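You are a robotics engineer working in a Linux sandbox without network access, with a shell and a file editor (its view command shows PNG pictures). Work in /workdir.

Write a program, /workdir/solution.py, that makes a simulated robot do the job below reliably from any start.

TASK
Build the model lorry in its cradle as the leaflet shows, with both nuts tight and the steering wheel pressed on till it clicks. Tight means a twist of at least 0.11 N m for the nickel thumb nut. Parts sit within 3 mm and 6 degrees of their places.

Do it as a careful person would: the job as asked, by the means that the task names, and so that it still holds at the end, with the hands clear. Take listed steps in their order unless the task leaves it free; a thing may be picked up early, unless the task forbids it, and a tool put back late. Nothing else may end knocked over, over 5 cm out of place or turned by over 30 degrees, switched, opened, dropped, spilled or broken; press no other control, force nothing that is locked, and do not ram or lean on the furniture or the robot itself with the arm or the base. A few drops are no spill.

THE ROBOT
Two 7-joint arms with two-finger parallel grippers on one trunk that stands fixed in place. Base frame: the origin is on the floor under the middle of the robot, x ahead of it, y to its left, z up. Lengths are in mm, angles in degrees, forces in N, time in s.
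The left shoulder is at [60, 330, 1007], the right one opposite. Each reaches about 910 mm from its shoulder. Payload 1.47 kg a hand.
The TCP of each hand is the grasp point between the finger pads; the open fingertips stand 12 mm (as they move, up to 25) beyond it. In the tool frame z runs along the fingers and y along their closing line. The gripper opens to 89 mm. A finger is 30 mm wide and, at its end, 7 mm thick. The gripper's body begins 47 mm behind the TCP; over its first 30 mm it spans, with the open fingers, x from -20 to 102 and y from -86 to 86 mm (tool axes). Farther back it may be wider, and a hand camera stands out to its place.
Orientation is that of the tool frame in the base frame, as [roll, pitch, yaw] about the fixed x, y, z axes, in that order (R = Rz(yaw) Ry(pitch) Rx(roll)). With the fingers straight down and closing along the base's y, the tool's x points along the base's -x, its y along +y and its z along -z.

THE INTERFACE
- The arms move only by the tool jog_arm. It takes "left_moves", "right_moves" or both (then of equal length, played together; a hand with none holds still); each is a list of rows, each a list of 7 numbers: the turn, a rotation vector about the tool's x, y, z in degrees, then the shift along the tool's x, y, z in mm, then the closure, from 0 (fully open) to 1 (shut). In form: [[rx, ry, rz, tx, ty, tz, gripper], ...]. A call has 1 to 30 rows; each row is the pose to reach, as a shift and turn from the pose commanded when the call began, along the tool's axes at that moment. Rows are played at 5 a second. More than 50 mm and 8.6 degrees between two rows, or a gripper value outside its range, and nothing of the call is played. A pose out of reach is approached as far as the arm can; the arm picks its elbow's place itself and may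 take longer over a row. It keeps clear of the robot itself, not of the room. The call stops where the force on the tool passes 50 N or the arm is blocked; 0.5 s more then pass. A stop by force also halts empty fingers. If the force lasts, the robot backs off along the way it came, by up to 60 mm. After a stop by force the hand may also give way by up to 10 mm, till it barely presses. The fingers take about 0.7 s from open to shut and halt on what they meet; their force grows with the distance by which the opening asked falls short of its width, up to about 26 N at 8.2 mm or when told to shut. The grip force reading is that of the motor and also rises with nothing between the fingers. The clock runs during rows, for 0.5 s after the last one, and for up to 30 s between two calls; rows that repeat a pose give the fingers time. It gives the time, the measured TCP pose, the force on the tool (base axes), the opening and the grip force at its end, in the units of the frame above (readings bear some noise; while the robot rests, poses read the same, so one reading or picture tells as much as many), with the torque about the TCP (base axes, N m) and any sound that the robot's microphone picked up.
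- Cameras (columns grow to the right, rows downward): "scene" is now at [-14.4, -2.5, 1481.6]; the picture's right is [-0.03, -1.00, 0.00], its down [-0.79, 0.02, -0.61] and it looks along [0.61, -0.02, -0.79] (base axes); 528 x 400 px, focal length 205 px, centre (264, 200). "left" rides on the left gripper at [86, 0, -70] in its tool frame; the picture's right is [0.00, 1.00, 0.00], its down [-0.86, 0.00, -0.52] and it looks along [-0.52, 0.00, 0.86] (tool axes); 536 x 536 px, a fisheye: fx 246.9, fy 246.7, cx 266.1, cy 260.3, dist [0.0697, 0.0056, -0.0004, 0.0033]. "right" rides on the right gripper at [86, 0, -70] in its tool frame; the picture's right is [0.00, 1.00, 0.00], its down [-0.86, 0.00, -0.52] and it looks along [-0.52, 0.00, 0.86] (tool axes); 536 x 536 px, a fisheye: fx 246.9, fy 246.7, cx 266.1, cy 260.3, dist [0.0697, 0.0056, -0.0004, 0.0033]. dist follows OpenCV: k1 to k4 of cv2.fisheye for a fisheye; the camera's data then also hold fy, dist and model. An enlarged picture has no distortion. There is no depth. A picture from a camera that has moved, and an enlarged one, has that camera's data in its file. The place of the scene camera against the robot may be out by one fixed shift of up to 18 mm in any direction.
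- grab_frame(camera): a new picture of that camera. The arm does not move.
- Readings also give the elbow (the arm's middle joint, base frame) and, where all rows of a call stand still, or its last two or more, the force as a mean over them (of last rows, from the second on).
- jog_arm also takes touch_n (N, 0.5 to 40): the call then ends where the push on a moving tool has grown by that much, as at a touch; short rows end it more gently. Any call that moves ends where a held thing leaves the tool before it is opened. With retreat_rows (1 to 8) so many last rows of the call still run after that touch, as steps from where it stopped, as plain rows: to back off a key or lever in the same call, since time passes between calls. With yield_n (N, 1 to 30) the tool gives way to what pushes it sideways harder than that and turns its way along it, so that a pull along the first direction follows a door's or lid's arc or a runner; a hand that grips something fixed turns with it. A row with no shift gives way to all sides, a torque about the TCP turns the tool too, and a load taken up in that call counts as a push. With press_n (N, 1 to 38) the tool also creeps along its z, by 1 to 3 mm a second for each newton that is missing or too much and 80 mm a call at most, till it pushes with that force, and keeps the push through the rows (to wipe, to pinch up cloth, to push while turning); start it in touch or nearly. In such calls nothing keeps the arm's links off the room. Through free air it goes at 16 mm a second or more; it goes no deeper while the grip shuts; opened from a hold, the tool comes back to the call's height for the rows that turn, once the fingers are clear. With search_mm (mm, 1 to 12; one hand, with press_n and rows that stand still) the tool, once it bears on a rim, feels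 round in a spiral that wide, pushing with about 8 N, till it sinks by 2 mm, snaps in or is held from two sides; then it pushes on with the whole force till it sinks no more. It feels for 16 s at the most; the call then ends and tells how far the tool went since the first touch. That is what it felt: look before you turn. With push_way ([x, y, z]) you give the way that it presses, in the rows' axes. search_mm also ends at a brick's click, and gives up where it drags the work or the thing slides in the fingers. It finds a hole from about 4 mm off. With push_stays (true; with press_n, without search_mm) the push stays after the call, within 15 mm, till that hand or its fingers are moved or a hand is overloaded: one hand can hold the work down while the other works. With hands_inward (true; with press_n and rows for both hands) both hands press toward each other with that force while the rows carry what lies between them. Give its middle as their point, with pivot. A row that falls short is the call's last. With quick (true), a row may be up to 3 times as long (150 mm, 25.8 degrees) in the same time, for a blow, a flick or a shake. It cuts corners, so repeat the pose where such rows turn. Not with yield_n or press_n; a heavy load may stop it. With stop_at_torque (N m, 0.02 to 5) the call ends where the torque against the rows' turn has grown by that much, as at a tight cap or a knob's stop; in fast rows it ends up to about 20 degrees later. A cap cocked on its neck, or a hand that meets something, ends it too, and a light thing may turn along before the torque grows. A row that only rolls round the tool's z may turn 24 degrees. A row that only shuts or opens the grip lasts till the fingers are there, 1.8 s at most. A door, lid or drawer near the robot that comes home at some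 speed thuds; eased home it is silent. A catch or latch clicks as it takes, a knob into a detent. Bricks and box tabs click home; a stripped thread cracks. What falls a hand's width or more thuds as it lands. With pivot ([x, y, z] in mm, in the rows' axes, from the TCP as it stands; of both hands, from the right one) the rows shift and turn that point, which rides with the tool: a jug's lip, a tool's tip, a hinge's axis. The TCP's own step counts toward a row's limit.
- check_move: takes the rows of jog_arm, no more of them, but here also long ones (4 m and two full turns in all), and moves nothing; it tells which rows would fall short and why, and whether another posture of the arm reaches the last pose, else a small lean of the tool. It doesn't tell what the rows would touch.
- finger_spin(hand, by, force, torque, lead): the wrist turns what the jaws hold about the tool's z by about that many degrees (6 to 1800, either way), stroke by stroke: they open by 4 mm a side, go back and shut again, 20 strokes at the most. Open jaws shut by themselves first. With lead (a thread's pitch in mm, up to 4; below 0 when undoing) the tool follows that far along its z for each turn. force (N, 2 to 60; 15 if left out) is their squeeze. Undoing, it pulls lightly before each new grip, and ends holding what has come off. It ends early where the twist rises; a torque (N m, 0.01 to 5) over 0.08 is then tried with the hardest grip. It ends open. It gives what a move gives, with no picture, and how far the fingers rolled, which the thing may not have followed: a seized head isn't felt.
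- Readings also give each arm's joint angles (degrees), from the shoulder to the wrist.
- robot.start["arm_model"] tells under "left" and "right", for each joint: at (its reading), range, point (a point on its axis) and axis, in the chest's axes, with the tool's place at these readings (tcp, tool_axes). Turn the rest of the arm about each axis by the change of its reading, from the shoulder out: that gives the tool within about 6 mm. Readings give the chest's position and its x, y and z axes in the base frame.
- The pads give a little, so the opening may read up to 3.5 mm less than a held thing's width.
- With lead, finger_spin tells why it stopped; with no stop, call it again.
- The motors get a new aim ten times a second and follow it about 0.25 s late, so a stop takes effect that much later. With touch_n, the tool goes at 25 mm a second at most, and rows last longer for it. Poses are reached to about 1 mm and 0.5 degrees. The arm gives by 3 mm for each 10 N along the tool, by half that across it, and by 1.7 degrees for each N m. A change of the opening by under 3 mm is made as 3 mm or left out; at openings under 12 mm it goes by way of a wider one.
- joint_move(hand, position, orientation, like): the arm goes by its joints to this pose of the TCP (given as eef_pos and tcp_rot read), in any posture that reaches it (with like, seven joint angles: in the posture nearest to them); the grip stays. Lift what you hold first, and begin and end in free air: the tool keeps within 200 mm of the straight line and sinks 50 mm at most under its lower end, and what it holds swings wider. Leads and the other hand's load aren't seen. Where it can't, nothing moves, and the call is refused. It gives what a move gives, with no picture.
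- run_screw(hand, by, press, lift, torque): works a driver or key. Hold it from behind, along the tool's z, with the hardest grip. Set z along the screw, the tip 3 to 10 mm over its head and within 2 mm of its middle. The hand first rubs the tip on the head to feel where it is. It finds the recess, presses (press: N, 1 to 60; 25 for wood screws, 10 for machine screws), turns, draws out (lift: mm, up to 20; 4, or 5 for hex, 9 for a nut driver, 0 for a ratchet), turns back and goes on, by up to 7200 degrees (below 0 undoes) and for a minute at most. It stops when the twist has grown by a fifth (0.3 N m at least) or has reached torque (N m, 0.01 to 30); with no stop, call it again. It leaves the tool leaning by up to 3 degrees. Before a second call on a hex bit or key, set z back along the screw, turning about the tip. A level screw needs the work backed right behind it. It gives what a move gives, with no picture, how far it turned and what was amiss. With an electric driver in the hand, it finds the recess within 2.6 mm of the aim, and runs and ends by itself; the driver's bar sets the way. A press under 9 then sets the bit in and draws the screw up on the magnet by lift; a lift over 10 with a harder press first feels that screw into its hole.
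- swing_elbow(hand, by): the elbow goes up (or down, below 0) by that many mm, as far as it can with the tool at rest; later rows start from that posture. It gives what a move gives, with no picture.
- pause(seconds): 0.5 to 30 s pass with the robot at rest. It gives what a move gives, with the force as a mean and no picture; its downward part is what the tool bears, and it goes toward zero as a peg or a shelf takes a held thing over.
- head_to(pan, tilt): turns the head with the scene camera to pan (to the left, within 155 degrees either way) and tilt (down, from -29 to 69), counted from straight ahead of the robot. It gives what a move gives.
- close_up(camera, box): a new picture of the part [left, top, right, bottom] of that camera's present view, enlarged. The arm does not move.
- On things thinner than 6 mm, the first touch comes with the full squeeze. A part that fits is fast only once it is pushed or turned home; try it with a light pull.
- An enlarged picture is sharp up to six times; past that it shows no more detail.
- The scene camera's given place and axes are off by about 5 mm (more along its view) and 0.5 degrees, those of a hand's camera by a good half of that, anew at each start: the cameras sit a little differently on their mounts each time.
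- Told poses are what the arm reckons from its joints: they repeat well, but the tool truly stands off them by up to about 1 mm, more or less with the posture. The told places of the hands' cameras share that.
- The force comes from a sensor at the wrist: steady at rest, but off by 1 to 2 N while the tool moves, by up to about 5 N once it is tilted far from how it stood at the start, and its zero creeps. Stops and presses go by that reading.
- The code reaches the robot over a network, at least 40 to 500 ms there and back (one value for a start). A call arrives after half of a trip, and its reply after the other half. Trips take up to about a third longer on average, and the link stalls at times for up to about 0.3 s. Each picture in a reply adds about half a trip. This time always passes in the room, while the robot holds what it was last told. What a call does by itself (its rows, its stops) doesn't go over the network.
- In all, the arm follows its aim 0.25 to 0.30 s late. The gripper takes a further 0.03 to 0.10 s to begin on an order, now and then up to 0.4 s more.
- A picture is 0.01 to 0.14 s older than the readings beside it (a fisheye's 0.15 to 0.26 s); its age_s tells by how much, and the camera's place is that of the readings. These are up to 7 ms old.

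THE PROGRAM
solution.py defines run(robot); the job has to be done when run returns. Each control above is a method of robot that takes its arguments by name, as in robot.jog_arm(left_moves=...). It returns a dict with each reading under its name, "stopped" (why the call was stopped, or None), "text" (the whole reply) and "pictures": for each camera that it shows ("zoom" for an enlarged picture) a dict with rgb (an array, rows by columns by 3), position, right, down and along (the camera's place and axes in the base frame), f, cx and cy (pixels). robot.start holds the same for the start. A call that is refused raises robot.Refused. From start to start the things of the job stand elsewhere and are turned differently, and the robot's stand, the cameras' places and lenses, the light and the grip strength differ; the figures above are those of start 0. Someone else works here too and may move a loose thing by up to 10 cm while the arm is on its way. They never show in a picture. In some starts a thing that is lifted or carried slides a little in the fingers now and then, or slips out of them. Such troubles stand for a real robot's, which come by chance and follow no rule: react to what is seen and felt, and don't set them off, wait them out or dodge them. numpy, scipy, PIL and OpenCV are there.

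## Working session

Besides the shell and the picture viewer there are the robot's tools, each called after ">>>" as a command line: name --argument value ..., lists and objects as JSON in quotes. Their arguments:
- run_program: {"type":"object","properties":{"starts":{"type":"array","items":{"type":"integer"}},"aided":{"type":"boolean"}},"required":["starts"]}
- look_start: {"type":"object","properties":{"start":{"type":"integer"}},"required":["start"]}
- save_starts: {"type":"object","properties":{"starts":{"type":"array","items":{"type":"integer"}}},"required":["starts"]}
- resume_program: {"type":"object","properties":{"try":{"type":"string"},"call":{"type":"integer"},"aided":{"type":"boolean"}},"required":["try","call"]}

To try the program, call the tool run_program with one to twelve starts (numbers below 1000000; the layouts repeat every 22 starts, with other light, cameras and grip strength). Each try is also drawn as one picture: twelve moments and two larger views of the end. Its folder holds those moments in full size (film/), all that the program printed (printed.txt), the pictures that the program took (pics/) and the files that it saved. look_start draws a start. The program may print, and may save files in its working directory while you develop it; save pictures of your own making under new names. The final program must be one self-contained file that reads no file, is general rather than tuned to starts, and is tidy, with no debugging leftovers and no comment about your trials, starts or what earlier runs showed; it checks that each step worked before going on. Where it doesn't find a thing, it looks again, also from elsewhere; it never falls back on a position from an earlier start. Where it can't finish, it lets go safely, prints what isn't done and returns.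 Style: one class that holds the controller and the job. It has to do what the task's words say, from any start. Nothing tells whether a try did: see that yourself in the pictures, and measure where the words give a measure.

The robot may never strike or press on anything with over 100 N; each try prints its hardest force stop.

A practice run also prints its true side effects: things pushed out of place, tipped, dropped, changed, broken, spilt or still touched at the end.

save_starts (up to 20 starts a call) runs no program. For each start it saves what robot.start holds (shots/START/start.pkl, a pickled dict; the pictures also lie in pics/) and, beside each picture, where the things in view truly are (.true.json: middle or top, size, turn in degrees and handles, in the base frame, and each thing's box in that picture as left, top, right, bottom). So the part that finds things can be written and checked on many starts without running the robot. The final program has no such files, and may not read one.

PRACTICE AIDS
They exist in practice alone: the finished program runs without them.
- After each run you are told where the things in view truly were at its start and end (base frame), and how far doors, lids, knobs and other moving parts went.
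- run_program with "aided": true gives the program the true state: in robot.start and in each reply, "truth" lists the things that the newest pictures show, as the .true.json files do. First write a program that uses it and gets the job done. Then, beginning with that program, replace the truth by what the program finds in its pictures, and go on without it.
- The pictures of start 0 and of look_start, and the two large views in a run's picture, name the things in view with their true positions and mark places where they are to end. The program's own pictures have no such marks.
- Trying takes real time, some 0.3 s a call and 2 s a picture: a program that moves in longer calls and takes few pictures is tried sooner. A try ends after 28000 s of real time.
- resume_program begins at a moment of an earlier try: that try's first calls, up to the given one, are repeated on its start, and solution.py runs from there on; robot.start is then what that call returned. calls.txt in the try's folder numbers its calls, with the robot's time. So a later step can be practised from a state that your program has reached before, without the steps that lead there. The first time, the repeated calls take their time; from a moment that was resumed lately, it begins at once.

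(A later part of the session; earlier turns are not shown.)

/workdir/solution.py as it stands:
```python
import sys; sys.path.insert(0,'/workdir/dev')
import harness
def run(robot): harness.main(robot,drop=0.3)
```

View /workdir/m1.png

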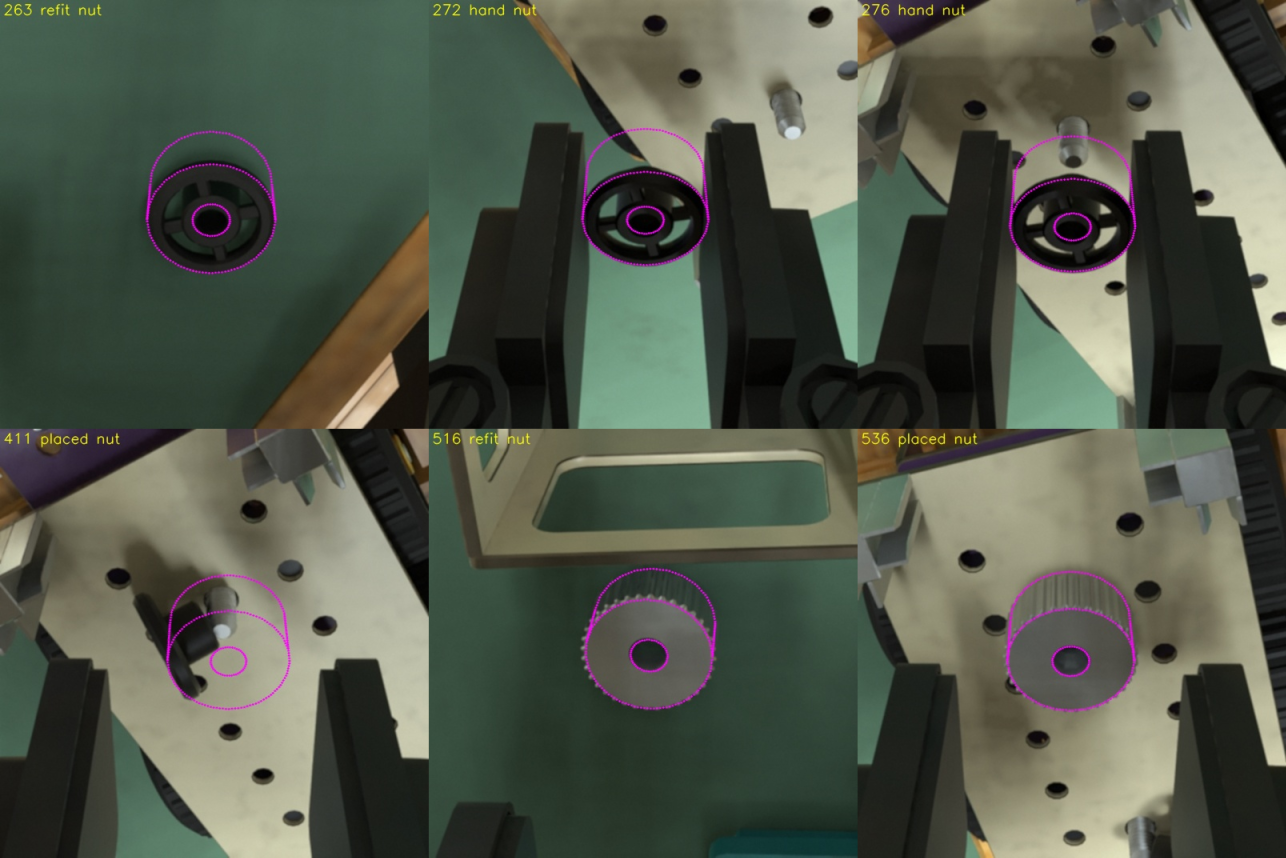

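```bash
cd /workdir && ls && wc -l src/*.py && ls runs | tail -20 && cat dev/wrap.sh && cat dev/build.py
```

```text
dev
m1.png
m2.png
pics
runs
shots
solution.py
src
src_v1
src_v2
start0
   357 src/1_geo.py
   196 src/2_parts.py
   391 src/3_see.py
   195 src/4_plan.py
   259 src/5_class.py
   212 src/6_survey.py
   673 src/7_job.py
  2283 total
054_start4
055_start20
056_start12
056_start20
057_start113
057_start115
057_start119
057_start121
057_start126
057_start130
058_start119
059_start119
060_start110
060_start111
060_start114
060_start116
060_start118
060_start120
060_start123
060_start125
#!/bin/bash
# usage: [DROP=p] wrap.sh [RUN CALL]
if [ -n "$1" ]; then A=",'$1',$2"; fi
printf "import sys; sys.path.insert(0,'/workdir/dev')\nimport harness\ndef run(robot): harness.main(robot$A,drop=${DROP:-0})\n" > /workdir/solution.py
import glob,re,sys,ast
src=''.join(open(f).read() for f in sorted(glob.glob('/workdir/src/*.py')))
src=''.join(l for l in src.splitlines(True) if not re.match(r'\s*(LOG|SHOW|KEEP|CHECK)\(',l))
head='''"""Builds the model lorry in its cradle, in the order of the leaflet.

The hands' cameras survey the table, and solid models of the kit's parts are fitted to the edges in their pictures.
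Each part is taken with a hold planned for both ends of its way, looked at in the fingers, brought over its seat by
sight, lowered by touch and looked at again once it is let go. The nuts are run down and tested with a twist, and the
steering wheel is pressed till it clicks. Lengths are in mm, angles in degrees, poses are 4x4 matrices.
"""
'''
src=head+src; ast.parse(src)
open(sys.argv[1] if len(sys.argv)>1 else '/workdir/solution.py','w').write(src); print(len(src.splitlines()),'lines')
```

```bash
cd /workdir && cat src/6_survey.py
```

```text
    # ------------------------------------------------------------ getting to know the place

    def nearest_hand(self, point):
        return min(HANDS, key=lambda hand: np.linalg.norm(point - self.shoulder[hand]))

    def find_cradle(self):
        """Find roughly where the cradle is: in the first pictures or, if they show it badly, from further back."""
        views, fits = list(self.lens.values()), []
        height = min(self.tool(hand)[2, 3] for hand in HANDS)
        for turn in (0, 30, -25):
            if turn:
                for hand in HANDS:
                    bearing = heading(np.array([500, 0]) - self.shoulder[hand][:2]) + turn
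                    place = self.shoulder[hand] + flat(yaw=bearing)[:3, 0] * 350
                    self.follow(hand, self.sweep(hand, self.tool(hand), tool_pose((*place[:2], height + 70), bearing, 25)))
                views = [self.picture(hand) for hand in HANDS]
            fits.append(fit_cradle([spot_cradle(views, height)], views))
            LOG('cradle', fits[-1][0][:3, 3], yaw_of(fits[-1][0]), fits[-1][1])
            if fits[-1][1] > 0.3:
                break
        T, score = best_fit(fits)
        if score < 0.2:
            raise Setback("the cradle was not found")
        self.cradle = make_thing(CRADLE, T)
        self.things = [self.cradle]

    def overlook(self, hand, point, height=350):
        """Put the hand's camera high over a point of the table."""
        bearing = self.bearing(hand, point)
        place = np.r_[point[:2], self.level + height] - 65 * flat(yaw=bearing)[:3, 0]
        self.travel(hand, self.within_reach(hand, tool_pose(place, bearing, 15)))

    def tiles(self):
        """Points of the table from above which the whole work place is seen."""
        frame = self.cradle.pose @ flat(yaw=180 * (self.cradle.pose[:2, 1] @ self.cradle.pose[:2, 3] > 0))
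        return moved(frame, [(245, 70, 10), (245, -210, 10), (-15, -150, 10), (-15, 80, 10), (-275, -130, 10), (-275, 100, 10)])

    def survey(self):
        """Look over the table, calibrate both cameras and list what there is."""
        if self.cradle is None:
            self.find_cradle()
        for hand in HANDS:
            self.follow(hand, [flat(z=max(self.level + 360 - self.tool(hand)[2, 3], 0)) @ self.tool(hand)])
            self.park(hand)
        self.mount_error = {hand: np.eye(4) for hand in HANDS}
        first = self.nearest_hand(self.cradle.pose[:3, 3])
        order = sorted(HANDS, key=lambda hand: hand == first)
        views = []
        for hand in order:
            for point in self.tiles():
                if self.nearest_hand(point) == hand:
                    self.overlook(hand, point)
                    views += [(hand, self.picture(hand)), (hand, self.picture(hand, point, 400))]
        pictures = [view for _, view in views]
        self.cradle.pose, _ = fit_cradle([self.cradle.pose, spot_cradle(pictures[1::2], self.level + 300)], pictures[1::2])
        LOG('cradle again', self.cradle.pose[:3, 3], yaw_of(self.cradle.pose), _)
        self.others, _ = lay_of_the_table(pictures, self.things, self.cradle.pose[:3, 3])
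        for hand in reversed(order):
            try:
                self.calibrate(hand)
            except Setback:
                if hand == first:
                    raise
                self.recover()
        for hand, view in views:
            view.pose = view.pose @ self.mount_error[hand]
        self.take_stock(pictures[1::2])
        self.others, self.free_top = lay_of_the_table(pictures, self.things, self.cradle.pose[:3, 3])
        KEEP('survey', (views, self.cradle.pose))

    def calibrate(self, hand):
        """Find how the hand's camera really sits, from the cradle seen from four sides and one touch on it."""
        middle = moved(self.cradle.pose, (0, 0, 10))
        bearing, corners, fits = self.bearing(hand, middle), box(-108, 108, -52, 52, 0, 10), []
        for roll, height, back in ((-125, 110, 60), (-40, 160, -20), (40, 110, 70), (125, 160, 0)):
            yaw = bearing + roll
            self.travel(hand, self.raised_clear(hand, tool_pose(middle + height * UP - back * flat(yaw=yaw)[:3, 0], yaw)))
            view = self.picture(hand, middle, 260)
            T, _ = search(CRADLE.shape, self.cradle.pose, [view], (12, 12, 10, 0, 0, 2), pitch=1.5)
            for grain in (0.5, 0.25, 0.15):
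                T, score = refine(CRADLE.shape, T, [view], (3, 3, 3, 1, 1, 1), grain=grain)
            SHOW('cal', view, [(CRADLE.shape, T)], score)
            if score > 0.25:
                fits.append((view.pose, moved(inverse(view.pose) @ T, corners)))
        if len(fits) < 3:
            raise Setback("the %s camera does not show the cradle well enough" % hand)
        level, above = self.level, tool_pose(middle + 42 * UP, bearing + 90)
        if stretch_of(self.shoulder[hand], above) < 640:
            self.travel(hand, flat(z=60) @ above, 0)
            if not self.follow(hand, [above], touch_n=3) or self.follow(hand, [flat(z=-35) @ above], step=1.5, touch_n=2):
                raise Setback("the cradle is not at the height where it was seen")
            level = self.tool(hand)[2, 3] - tip_of(0) - 10
            self.follow(hand, [flat(z=60) @ above], FULL_OPENING)

        def misfit(x):
            error, cradle = pose(x[:3], x[3:6]), flat(x[6], x[7], level, x[8])
            return np.r_[np.ravel([moved(camera @ error, seen) - moved(cradle, corners) for camera, seen in fits]),
                         x[:6] / (20, 20, 20, 3, 3, 3)]

        x = least_squares(misfit, np.r_[np.zeros(6), middle[:2], yaw_of(self.cradle.pose)], loss="cauchy", f_scale=0.7).x
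        LOG('cal', hand, x.round(2), level, 'rms', misfit(x)[:-6].reshape(-1, 3).std(0).round(2))
        self.mount_error[hand] = pose(x[:3], x[3:6])
        if hand == self.nearest_hand(middle):
            self.cradle.pose = flat(x[6], x[7], level, x[8])

    def of_kind(self, *kinds):
        return [thing for thing in self.things if thing.kind in kinds]

    def missing(self, kind):
        return kind.count - len(self.of_kind(kind))

    def unlisted(self, found):
        """Of sightings, the clear ones where nothing is listed, the best first."""
        for thing in sorted(found, key=lambda thing: -thing.score):
            if thing.score > 0.38 and self.missing(thing.kind) and all(overlap(thing, other) < 0.3 for other in self.things):
                yield thing

    def take_stock(self, views):
        """List the loose things that the views show."""
        for thing in self.unlisted(thing for view in views for thing in sightings(view, LOOSE, self.level)):
            self.things.append(thing)
            LOG('found', thing.kind.name, thing.pose[:3, 3], round(yaw_of(thing.pose), 1), round(thing.score, 2))
            if thing.kind is HOLDER:
                self.list_boards(thing, views)

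    def list_boards(self, holder, views):
        """Find which way round the holder stands, and which of its slots are full."""
        def board(kind, T):
            return make_thing(kind, T, np.mean([refine(kind.shape, T, [view], (1.5, 1.5, 1.5, 0, 0, 1), grain=0.4)[1] for view in views]))

        views = [weighed(view, SIDE_BOARD, self.things) for view in views if shows(view, holder.pose[:3, 3], 60)]
        ways = []
        for way in holder.pose @ HOLDER.alike:
            slots = sorted((board(kind, way @ flat(0, y, 4)) for kind, y in BOARDS_IN_HOLDER), key=lambda board: -board.score)
            ways.append([board for kind in BOARDS for board in [b for b in slots if b.kind is kind][:self.missing(kind)]])
        LOG('holder ways', [np.round([b.score for b in boards], 2) for boards in ways])
        boards = max(ways, key=lambda boards: sum(board.score for board in boards))
        self.things += [board for board in boards if board.score > 0.2 or not self.searches]

    def in_holder(self, thing):
        return thing.kind in BOARDS and thing.seat is None and any(overlap(thing, holder) > 0.9 for holder in self.of_kind(HOLDER))

    def forget(self, *things):
        """Strike things that are not where they were thought to be off the list."""
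        self.last_seen = moved(things[0].pose, things[0].kind.middle)
        self.things = self.things_but(*things)

    def look_round(self, point, size):
        """Pictures of a place from three sides."""
        hand = self.nearest_hand(point)
        bearing, distance = self.bearing(hand, point), np.linalg.norm((point - self.shoulder[hand])[:2])
        lean = pose(point, np.interp(distance, (150, 300, 660, 820), (25, 0, 0, -35)) * flat(yaw=bearing)[:3, 1])
        rolls = np.array([-115, 0, 115]) * (1 if wrap(yaw_of(self.tool(hand)) - bearing) < 0 else -1)
        views = []
        for roll in rolls + 12 * (self.searches % 3 - 1):
            tool = lean @ tool_pose(max(75, 0.8 * size - 70) * UP, bearing + roll)
            self.travel(hand, self.raised_clear(hand, tool, FULL_OPENING), FULL_OPENING)
            views.append(self.picture(hand, point, size))
        return views

    def find_near(self, kind, place, guesses):
        """Look from three sides for a thing that lies near a place, any way up; gives the best fit and the views."""
        for _ in range(2):
            views = [weighed(view, kind, self.things) for view in self.look_round(place, kind.size + 90)]
            KEEP('locate', (kind, views, self.things, place, (self.level, guesses)))
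            thing = locate(kind, views, self.screens(flat(*place)), place, self.level, guesses)
            SHOW('locate ' + kind.name, views, [(kind.shape, thing.pose)], thing.score, moved(thing.pose, kind.middle), tilt_of(thing.pose[:3, 2]))
            looked_at, place = place, moved(thing.pose, kind.middle)
            if not LIKELY / 2 < thing.score < CERTAIN or np.linalg.norm(place - looked_at) < 30:
                break
        return thing, views

    def candidates(self, kind):
        """Gives, spot by spot, the fits of a missing thing: where it was last seen, then all over the table."""
        start = self.cradle.pose[:3, 3] if self.last_seen is None else np.r_[self.last_seen[:2], self.level]
        shift, tried = flat(yaw=137 * self.searches)[:3, 0] * 30, []
        for point in [start, *sorted(self.tiles() + shift, key=lambda tile: np.linalg.norm(tile - start))]:
            hand = self.nearest_hand(point)
            self.overlook(hand, point, 260 if point is start else 320)
            view = weighed(self.picture(hand, point, 380), kind, self.things)
            standing = [thing.pose for thing in self.unlisted(sightings(view, [kind] * (kind not in BOARDS), self.level))][:2]
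            leads = [moved(T, kind.middle) for T in standing]
            leads += leads_in(view, kind, self.free_top, self.others[:0 if self.last_seen is None else None])
            SHOW('search ' + kind.name, view, [(kind.shape, T) for T in standing], leads)
            for lead in leads + [start + 20 * UP] * (point is start and self.last_seen is not None):
                if all(np.linalg.norm(lead - other) > 25 for other in tried):
                    tried.append(lead)
                    yield self.find_near(kind, lead, self.likely_poses + standing)

    def look_for(self, kind):
        """Search for a missing thing and list it. A weak fit ends the search only near where the thing was lost."""
        self.searches += 1
        finds = []
        for thing, views in self.candidates(kind):
            finds.append((thing, views))
            new = all(gap_between(thing.pose, T)[0] > 25 for T in self.weak_finds)
            near = self.last_seen is not None and radius_of(moved(thing.pose, kind.middle) - self.last_seen) < 70
            if thing.score > (LIKELY if new and near else CERTAIN):
                break
        thing, views = max(finds, key=lambda find: find[0].score, default=(None, None))
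        self.last_seen = None
        if thing is None or thing.score < LIKELY:
            raise Setback("a %s was not found" % kind.name)
        self.weak_finds += [thing.pose] * int(thing.score < CERTAIN)
        self.things.append(thing)
        thing.untouched = False
        distance = cKDTree(moved(thing.pose, kind.shape.cloud)[:, :2]).query(self.others[:, :2])[0]
        self.others = self.others[distance > 20]
        if kind is HOLDER:
            self.list_boards(thing, views)
        return thing
```

```bash
cd /workdir && cat src/3_see.py
```

```text
# ---------------------------------------------------------------- finding things in pictures

def lattice(xs, ys, z):
    return np.stack([*np.meshgrid(xs, ys), np.full((len(ys), len(xs)), float(z))], -1)


def sampled(view, image, points):
    """The values of an image that belongs to a view, at a 2-D array of points; 0 outside the picture."""
    pixels = project(view, points.reshape(-1, 3)).reshape(*points.shape[:2], 2)
    return cv2.remap(image, pixels.astype(np.float32), None, cv2.INTER_LINEAR)


def oblong_mask(half_length, half_width, yaw, size):
    x, y = moved(flat(yaw=-yaw), lattice(*[np.arange(-size, size + 1)] * 2, 0))[..., :2].transpose(2, 0, 1)
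    return (np.clip(half_length - abs(x) + 0.5, 0, 1) * np.clip(half_width - abs(y) + 0.5, 0, 1)).astype(np.float32)


def spot_cradle(views, below):
    """The likeliest pose of a wooden oblong of the cradle's size on a green top, some way under a height."""
    xs, ys, best, found = np.arange(100, 1000, 5), np.arange(-800, 800, 5), -np.inf, None
    evidence = [np.float32(coloured(tints, "wood")) - bare for tints, bare in map(tints_of, views)]
    for z in below - np.arange(150, 480, 15):
        plan = sum(sampled(view, image, lattice(xs, ys, z)) for view, image in zip(views, evidence))
        for yaw in range(0, 180, 6):
            inside = oblong_mask(108 / 5, 52 / 5, yaw, 28)
            ring = oblong_mask(120 / 5, 64 / 5, yaw, 28) - inside
            _, score, _, (i, j) = cv2.minMaxLoc(cv2.filter2D(plan, -1, inside / inside.sum() - ring / ring.sum()))
            if score > best:
                best, found = score, flat(xs[i], ys[j], z - 10, yaw)
    return found


# Bounds of (red / green, blue / green, brightness), as logarithms of their ratios to the table top's.
def fit_cradle(guesses, views):
    """The cradle's pose and score, trying each guess both ways round."""
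    fits = []
    for guess in combined(np.array(guesses), turns(UP, HALF_TURN)):
        T, _ = search(CRADLE.shape, guess, views, (10, 10, 10, 0, 0, 4), pitch=2)
        fits.append(refine(CRADLE.shape, T, views, (5, 5, 5, 0, 0, 3), grain=0.5))
    return best_fit(fits)


COLOURS = {
    "black": ((0.10, 0.03, -3.0), (0.35, 0.25, -0.25)),
    "purple": ((0.26, 0.22, -3.0), (0.70, 0.80, 3.0)),
    "red": ((0.45, -0.10, -3.0), (2.50, 0.25, 3.0)),
    "wood": ((0.30, -0.60, -3.0), (0.70, 0.05, 3.0)),
    "brass": ((0.10, -0.90, -3.0), (0.50, -0.16, 3.0)),
    "cream": ((0.13, -0.17, -0.8), (0.33, 0.22, 3.0)),
    "teal": ((-1.0, 0.07, -3.0), (0.04, 0.26, 3.0)),
    "nickel": ((0.12, 0.07, -0.2), (0.32, 0.27, 3.0)),
}


# Glossy things take on the colour beside them, but stay bluer than this.
MIRRORED = {("nickel", "cream"): 0.05, ("purple", "wood"): -0.17}


def coloured(tints, colour):
    """The mask of a colour. Purple paint is glossy, and turns brown where it mirrors wood."""
    mask = cv2.inRange(tints, *COLOURS[colour]) // 255
    mirroring = (tints @ np.float32((1, 0.6, -0.08)) > 0.52) & (tints[..., 0] < 0.85) & (tints[..., 1] > -0.1)
    return mask | mirroring if colour == "purple" else mask & ~mirroring if colour == "wood" else mask


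def disc(diameter):
    return cv2.getStructuringElement(cv2.MORPH_ELLIPSE, (int(diameter) | 1,) * 2)


def logs_of(rgb):
    return np.log(cv2.blur(rgb.astype(np.float32), (3, 3)) + 15)


def tone_of(rgb, usual=None):
    """The table top's colour in a picture, or the usual one if it shows little of the top."""
    logs = logs_of(rgb)
    green = (abs(logs @ (-0.5, 1, -0.5) - 0.21) < 0.09) & (abs(logs @ (1, 0, -1)) < 0.4)
    if usual is not None and green.mean() < 0.15:
        return usual
    return np.median(logs[green] if green.any() else logs[0], axis=0)


def tints_of(view):
    """Each pixel's colour against the table top's, and the mask of the bare top."""
    red, middle, blue = cv2.split(logs_of(view.rgb) - view.tone)
    tints = cv2.merge([red - middle, blue - middle, (red + middle + blue) / 3])
    greyness = np.clip(0.77 * tints[..., 0] + 0.64 * tints[..., 1], -0.06, 0.07)
    return tints, np.hypot(tints[..., 0] - 0.77 * greyness, tints[..., 1] - 0.64 * greyness) < 0.06


def fittings_of(kind):
    """The small parts of a thing that are not of its colour."""
    small = [solid for solid in kind.shape.solids if np.ptp(solid, axis=0).max() < 30]
    return screen_of(small + [box(0, 44, 37, 49, 9, 10.5)] * (kind is CRADLE))


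def weighed(view, kind, things):
    """The view with each pixel's evidence for a thing of the kind (0 to 1), and its distance to what is known there.

    The kind's colour speaks for it; the colour of the table, or of a known thing where that stands, speaks against it.
    The fingers and the metal fittings of known things tell nothing.
    """
    tints, bare = tints_of(view)
    size, own = view.rgb.shape[1::-1], coloured(tints, kind.colour)
    grid = lattice(*(np.arange(1, length, 3) for length in size), 0)
    mute = view.screens + [(fittings_of(thing.kind), thing.pose) for thing in things if thing.kind in (CRADLE, CHASSIS, BED)]
    screens = mute + [(thing.kind.shape, thing.pose) for thing in things]
    depth, met = (cv2.resize(values.reshape(grid.shape[:2]).astype(np.float32), size, interpolation=cv2.INTER_NEAREST)
                  for values in cast(view.pose[:3, 3], rays_of(view, grid.reshape(-1, 3)[:, :2]), screens))
    against = np.float32(bare)
    for colour in {thing.kind.colour for thing in things}:
        covered = np.isin(met, [number for number, thing in enumerate(things, len(mute)) if thing.kind.colour == colour])
        doubt = (tints[..., 1] > MIRRORED.get((kind.colour, colour), np.inf)) * (0.5 + 0.5 * own)
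        against = np.maximum(against, (cv2.dilate(covered.astype(np.uint8), disc(9)) & coloured(tints, colour)) * (1 - doubt))
    evidence = np.float32(0.5 * own + 0.5 * (1 - against))
    evidence[(cv2.dilate(np.uint8((met >= 0) & (met < len(mute))), disc(9)) > 0) & (evidence > 0)] = 0.5
    mask = cv2.dilate(np.clip(3 * cv2.blur(evidence, (5, 5)) - 0.3, 0.3, 1), disc(view.fx / 28))
    return SimpleNamespace(**{**vars(view), "evidence": evidence, "depth": depth, "mask": mask})


def silhouette(view, shape, T, corner=(0, 0), size=None):
    """The mask of a shape in a view, or in a window of it."""
    mask = np.zeros(view.rgb.shape[:2] if size is None else size, np.uint8)
    for solid in shape.solids:
        pixels = np.rint((project(view, moved(T, solid)) - corner) * 8).astype(np.int32)
        cv2.fillConvexPoly(mask, cv2.convexHull(pixels), 1, shift=3)
    return mask


def has_its_colour(view, kind, T):
    """Whether a held thing's colour shows where it is fitted. Nuts and boards show too little of it to tell."""
    hand, tool = view.screens[0]
    free = silhouette(view, kind.shape, T) > silhouette(view, SimpleNamespace(solids=hand.solids[:8]), tool)
    return kind in (NUT, *BOARDS) or free.sum() < 20 or coloured(tints_of(view)[0], kind.colour)[free].mean() > 0.18


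def outline_match(view, evidence, shape, T, reach):
    """How well the shape's silhouette fits the evidence, and its pose, shifted by up to `reach` mm to fit best."""
    if moved(inverse(view.pose) @ T, shape.corners)[:, 2].min() < 50:
        return 0.0, T
    middle = moved(T, shape.corners.mean(0))
    scale = view.fx / ((middle - view.pose[:3, 3]) @ view.pose[:3, 2])
    pixels, margin, slack = project(view, moved(T, shape.corners)), int(4 * scale) + 1, int(reach * scale)
    corner = pixels.min(0).astype(int) - margin
    size = pixels.max(0).astype(int) + margin - corner + 2
    inside = silhouette(view, shape, T, corner, size[::-1])
    ring = cv2.dilate(inside, disc(2 * margin)) - inside
    template = inside / max(inside.sum(), 1) - ring / max(ring.sum(), 1)
    window = cv2.warpAffine(evidence, np.c_[np.eye(2), slack - corner], tuple(size + 2 * slack), borderValue=0.25)
    _, score, _, place = cv2.minMaxLoc(cv2.matchTemplate(window, template.astype(np.float32), cv2.TM_CCORR))
    return score, flat(*(on_level(view, project(view, [middle]) + place - slack, middle[2])[0] - middle)) @ T


def make_thing(kind, T, score=1.0):
    return SimpleNamespace(kind=kind, pose=T, score=score, seat=None, done=False, untouched=True)


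def patches(view, colour, kind, level):
    """The places over the table of patches in a colour mask that may be things of the kind, the largest first."""
    scale, extent = view.fx / (view.pose[2, 3] - level), np.ptp(kind.shape.corners, axis=0)
    seeds = cv2.morphologyEx(cv2.medianBlur(colour.astype(np.uint8), 3), cv2.MORPH_CLOSE, disc(4 * scale))
    _, _, stats, centres = cv2.connectedComponentsWithStats(seeds)
    areas = stats[:, cv2.CC_STAT_AREA] / scale ** 2
    return [on_level(view, centres[i], level + extent[2] / 2)[0] for i in np.argsort(-areas)
            if i and 0.05 * extent[0] * max(extent[1], 10) < areas[i] < 10 * kind.size ** 2]


def sightings(view, kinds, level):
    """All that looks like one of the kinds standing on the table: things with a pose and a score."""
    tints, bare = tints_of(view)
    scale = view.fx / (view.pose[2, 3] - level)
    small = cv2.resize(cv2.medianBlur((~bare).astype(np.uint8), 5), None, fx=0.25, fy=0.25, interpolation=cv2.INTER_NEAREST)
    bulky = cv2.resize(cv2.morphologyEx(small, cv2.MORPH_OPEN, disc(150 * scale / 4)), bare.shape[::-1])
    found = []
    for kind in kinds:
        colour = coloured(tints, kind.colour)
        evidence = (0.5 * colour + 0.5 * ~bare).astype(np.float32)
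        radius = np.hypot(*np.ptp(kind.shape.corners, axis=0)[:2]) / 2
        yaws = (0,) if kind.spin is UP else np.arange(0, kind.period, np.clip(300 / radius, 6, 15))
        for x, y, _ in patches(view, colour * (1 - bulky), kind, level):
            matches = sorted((outline_match(view, evidence, kind.shape, flat(x, y, level, yaw), radius + 4) for yaw in yaws),
                             key=lambda match: -match[0])
            others = [m for m in matches if abs(wrap(yaw_of(m[1]) - yaw_of(matches[0][1]), kind.period)) > 60]
            for match, T in matches[:1] + others[:1]:
                if match > max(0.35, 0.8 * matches[0][0]):
                    _, T = outline_match(view, evidence, kind.shape, T, 6)
                    T, _ = search(kind.shape, T, [view], (3, 3, 0, 0, 0, 8 * (len(yaws) > 1)), pitch=0.8)
                    T, score = refine(kind.shape, T, [view], (2, 2, 0, 0, 0, 4), grain=0.4)
                    match, _ = outline_match(view, evidence, kind.shape, T, 0)
                    found.append(make_thing(kind, T, match * (score + 0.3)))
    return found


def righted(kind, T):
    """Of the poses that leave a thing as it is, the most upright one, with its axis of pinching level if it is round."""
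    poses = T @ kind.alike
    if kind.spin is not None:
        poses = combined(poses, turns(kind.spin, np.arange(-7, 8), kind.middle[2]))
    return poses[np.argmax(poses[:, 2, 2] + 0.01 * abs(poses[:, 2, 0]) * (kind.spin is UP))]


def distance_between(kind, one, other):
    """How far a thing's corners move, on average, from one pose to the other or its like."""
    corners = np.c_[kind.shape.corners, np.ones(len(kind.shape.corners))].T
    return np.linalg.norm((one - other @ kind.alike) @ corners, axis=1).mean(1).min()


def sits(kind, T, goal):
    """Whether a thing at T is on a goal: not beside it, not turned, and nowhere too high."""
    error = min(inverse(goal) @ T @ kind.alike, key=lambda offset: np.linalg.norm(turn_of(offset)))
    shifts = moved(error, kind.shape.corners) - kind.shape.corners
    LOG('   sits', error[:3, 3], turn_of(error), 'aside %.1f rise %.1f' % (np.linalg.norm(shifts[:, :2].mean(0)), shifts[:, 2].max()))
    return np.linalg.norm(shifts[:, :2].mean(0)) < 2.2 and np.linalg.norm(turn_of(error)) < 9 and shifts[:, 2].max() < 1.8


def leads_in(view, kind, top, ignored):
    """Where, over the points of a top and off the ignored ones, a weighed view shows most evidence for the kind."""
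    level, leads = top[0, 2], []
    scale = view.fx / (view.pose[2, 3] - level)

    def pixels_of(points):
        return project(view, points[moved(inverse(view.pose), points)[:, 2] > 80]).astype(np.int32)

    wanted = cv2.fillConvexPoly(np.zeros_like(view.evidence), cv2.convexHull(pixels_of(top)), 1)
    wanted = cv2.dilate(wanted, np.ones((int(90 * scale),) * 2))
    for pixel in pixels_of(ignored).tolist():
        cv2.circle(wanted, pixel, int(12 * scale), 0, -1)
    solid = cv2.blur(wanted * (view.evidence > 0.75), (5, 5)) ** 4
    for _ in range(3):
        amount = cv2.filter2D(solid, -1, np.float32(disc(kind.size * scale)), borderType=cv2.BORDER_CONSTANT)
        _, most, _, pixel = cv2.minMaxLoc(amount)
        if most < 12 * scale ** 2:
            break
        patch = solid * cv2.circle(np.zeros_like(solid), pixel, int((kind.size / 2 + 8) * scale), 1, -1)
        row, column = np.rint(center_of_mass(patch)).astype(int)
        ray = rays_of(view, (column, row))[0]
        leads.append(view.pose[:3, 3] + ray * (min(view.depth[row, column], (level - view.pose[2, 3]) / ray[2]) - 10))
        solid -= patch
    return leads


def volume_of(views, screens, ticks, level):
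    """For each cell of a lattice, how much weighed views speak for (up to 1) or against (below 0) the thing being there."""
    cells = np.stack(np.meshgrid(*ticks, indexing="ij"), -1)
    points, pros, cons = cells.reshape(len(ticks[0]), -1, 3), 0, 0
    for view in views:
        covered = sampled(view, np.minimum(view.depth, 1e4), points) < np.linalg.norm(points - view.pose[:3, 3], axis=2) - 1.5
        vote = sampled(view, np.float32(np.interp(view.evidence, (0, 0.25, 0.5, 1), (-1, -0.1, 0, 1))), points) * ~covered
        pros, cons = pros + np.maximum(vote, 0), cons + np.maximum(-vote, 0)
    volume = ((pros * 0.15 ** cons - 0.4 * cons) / len(views)).reshape(cells.shape[:3])
    volume[cells[..., 2] < level - 1] = -0.6
    for shape, T in screens:
        for solid, faces in zip(shape.solids, shape.planes):
            block = tuple(slice(*np.searchsorted(tick, (values.min(), values.max()))) for tick, values in zip(ticks, moved(T, solid).T))
            volume[block][(moved(inverse(T), cells[block]) @ faces[:, :3].T + faces[:, 3] < -1).all(-1)] = -0.6
    return volume


def best_shifts(volume, clouds):
    """For each cloud of offsets in cells, the cell round which it gathers the most of a volume."""
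    offsets = np.rint(clouds).astype(int)
    margin = abs(offsets).max()
    windows = sliding_window_view(np.pad(volume, margin, constant_values=-0.4), volume.shape)
    return np.array([np.unravel_index(sum(windows[tuple(cell)] for cell in cloud + margin).argmax(), volume.shape) for cloud in offsets])


def climb(volume, points, frames, places, spreads, tilting):
    """Move poses of points, in a volume's cells, by shrinking random steps to where they gather most; the best first."""
    gyration, random = np.sqrt(points.var(0).sum() - points.var(0)), np.random.default_rng(0)
    for spread in spreads:
        smooth = gaussian_filter(volume, max(0.6 * spread, 0.6))
        for _ in range(9):
            steps = random.normal(size=(2, len(places), 20, 3)) * spread * np.linspace(0, 1, 20)[:, None]
            swings, vertical = steps[0] / gyration, frames[:, None, 2]
            if not tilting:
                swings = vertical * (swings * vertical).sum(2, keepdims=True)
            frames = frames[:, None] @ Rotation.from_rotvec(swings.reshape(-1, 3)).as_matrix().reshape(-1, 20, 3, 3)
            places = places[:, None] + steps[1]
            index = np.moveaxis(np.rint(frames @ points.T + places[..., None]).astype(int), 2, 0)
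            scores = smooth.ravel()[np.ravel_multi_index(index, smooth.shape, mode="clip")].mean(-1)
            best = np.arange(len(places)), scores.argmax(1)
            frames, places, scores = frames[best], places[best], scores[best]
    return [(frames[i], places[i]) for i in np.argsort(-scores)]


def gap_below(kind, T, screens, level):
    """How far a thing could fall till it meets the table or a screen."""
    points = moved(T, kind.shape.cloud[::3])
    eye = points.mean(0) + 1e4 * UP
    distance = np.linalg.norm(points - eye, axis=1)
    return min((cast(eye, (points - eye) / distance[:, None], screens)[0] - distance).min(), points[:, 2].min() - level)


def rough_poses(kind, views, screens, place, level):
    """Poses in which a thing near a place lies within the evidence of all views: tilted any way, and on each of its sides."""
    cell, half = max(1.3, kind.size / 50), kind.size / 2 + 45
    corner = np.array([place[0] - half, place[1] - half, level - 4.5 * cell])
    ticks = [np.arange(start, start + length, cell) for start, length in zip(corner, (2 * half, 2 * half, 135))]
    volume = volume_of(views, screens, ticks, level)
    volume = 0.25 * volume + 0.75 * maximum_filter(volume, 3)
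    middle = kind.shape.cloud.mean(0)
    points = (np.random.default_rng(0).permutation(kind.shape.cloud)[:150] - middle) / cell
    sides = np.concatenate([turns(AHEAD, (0, 90, 180, 270)), turns(LEFT, (90, 270))])
    frames = combined(turns(UP, range(0, 360, 15)), sides)[:, :3, :3]
    coarse = gaussian_filter(maximum_filter(volume, 2), 1)[::3, ::3, ::3]
    places = 3.0 * best_shifts(coarse, points[:50] @ frames.transpose(0, 2, 1) / 3)
    spreads, poses = (kind.size / cell / 20, kind.size / cell / 40, 0.4), []
    for tilting, wanted, group in [(False, 2, slice(side, None, 6)) for side in range(6)] + [(True, 8, slice(None))]:
        wanted += len(poses)
        for frame, position in climb(volume, points, frames[group], places[group], spreads, tilting)[:60 if tilting else 8]:
            T = righted(kind, np.block([[frame, (corner + cell * position - frame @ middle)[:, None]], [np.eye(4)[3]]]))
            gap = 0 if tilting else gap_below(kind, T, screens, level)
            T = flat(z=-gap * (-5 < gap < 9)) @ T
            if all(distance_between(kind, T, other) > max(2.5, kind.size / 25) for other in poses):
                poses.append(T)
            if len(poses) == wanted:
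                break
    return poses


def depth_in(kind, T, screens, level):
    """How deep a thing would be in the table or in a screen."""
    points = moved(T, kind.shape.cloud)
    depths = [-(moved(inverse(frame), points[::3]) @ faces[:, :3].T + faces[:, 3]).max(1).min()
              for shape, frame in screens for faces in shape.planes]
    return max([level - points[:, 2].min(), *depths])


def levelled(kind, T):
    """The pose, turned about the thing's middle till the side that faces down most is level."""
    down = min(kind.sides @ T[:3, :3].T, key=lambda normal: normal[2])
    middle, axis = moved(T, kind.middle), np.cross(UP, down)
    return pose(middle, axis / (np.linalg.norm(axis) + 1e-9) * tilt_of(-down)) @ flat(*-middle) @ T


def locate(kind, views, screens, place, level, guesses=()):
    """The thing of the kind, any way up, that fits weighed views of a place best; level poses are likelier."""
    def tried(T, tilting=True, grains=(0.6, 0.4, 0.25)):
        freedom = np.array([1, 1, 1, turn * tilting, turn * tilting, turn])
        for grain in grains:
            T, score = refine(kind.shape, T, views, freedom * grain * 8, screens, grain)
        match = np.mean([outline_match(view, view.evidence, kind.shape, T, 0)[0] for view in views])
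        resting = depth_in(kind, T, screens, level) < 3 and gap_below(kind, T, screens, level) < 4
        known = any(shape is kind.shape and distance_between(kind, T, frame) < 6 for shape, frame in screens)
        return make_thing(kind, T, 0 if known else (match + 0.3) * score * (1 if resting else 0.75) * (1 if tilting else 1.12))

    def best(things):
        return max(things, key=lambda thing: thing.score)

    turn = np.degrees(6 / kind.size)
    poses = [search(kind.shape, T, views, (12, 12, 0, 0, 0, 3), screens, 0.8)[0] for T in guesses
             if np.linalg.norm((moved(T, kind.middle) - place)[:2]) < kind.size / 2 + 30]
    found = sorted(map(tried, poses + rough_poses(kind, views, screens, place, level)), key=lambda thing: -thing.score)[:3]
    found += [tried(found[0].pose @ turns(axis, [180], kind.middle[2])[0]) for axis in np.eye(3)]
    free, flush = best(found), best(tried(levelled(kind, thing.pose), False) for thing in found)
    thing = best([free, flush])
    T = righted(kind, tried(thing.pose, thing is free, [0.15]).pose)
    height = moved(T, kind.shape.corners)[:, 2].min() - level
    return make_thing(kind, flat(z=-height * (thing is flush and abs(height) < 2)) @ T, thing.score)


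def overlap(one, other):
    """The share of the smaller one's footprint that two things have in common."""
    hulls = [cv2.convexHull(moved(thing.pose, thing.kind.shape.corners)[:, :2].astype(np.float32)) for thing in (one, other)]
    return cv2.intersectConvexConvex(*hulls)[0] / min(map(cv2.contourArea, hulls))


def lay_of_the_table(views, things, middle, cell=8):
    """Points that bound whatever stands on the table besides the things, and points well inside its free top."""
    xs, ys = (np.arange(-700, 701, cell) + middle[i] for i in (0, 1))
    bare = [cv2.morphologyEx(tints_of(view)[1].astype(np.uint8), cv2.MORPH_OPEN, disc(7)) for view in views]
    known = [np.max([silhouette(view, thing.kind.shape, thing.pose) for thing in things], axis=0) for view in views]
    explained = [a | cv2.dilate(b, disc(11 if view.dist is None else 5)) for a, b, view in zip(bare, known, views)]

    def shown(masks, z):
        points = lattice(xs, ys, z)
        return np.max([sampled(view, 255 * mask, points) > 250 for view, mask in zip(views, masks)], axis=0).astype(np.uint8)

    _, labels = cv2.connectedComponents(cv2.morphologyEx(shown(bare, middle[2]), cv2.MORPH_OPEN, disc(3)))
    main = np.argwhere(labels == np.bincount(labels[labels > 0]).argmax())[:, ::-1].astype(np.float32)
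    table = cv2.fillConvexPoly(np.zeros(labels.shape, np.uint8), np.rint(cv2.boxPoints(cv2.minAreaRect(main))).astype(np.int32), 1)
    standing = cv2.morphologyEx(cv2.erode(table, disc(5)) * (1 - shown(explained, middle[2])), cv2.MORPH_OPEN, disc(3))
    free = lattice(xs, ys, middle[2])[cv2.erode(table * (1 - standing), disc(11)) > 0]
    points = []
    for z in middle[2] + np.arange(cell, 330, cell):
        above = standing * (1 - shown(explained, z))
        points.append(lattice(xs, ys, z)[standing > cv2.erode(above, disc(3))])
        standing = above
    return np.vstack(points), free
```

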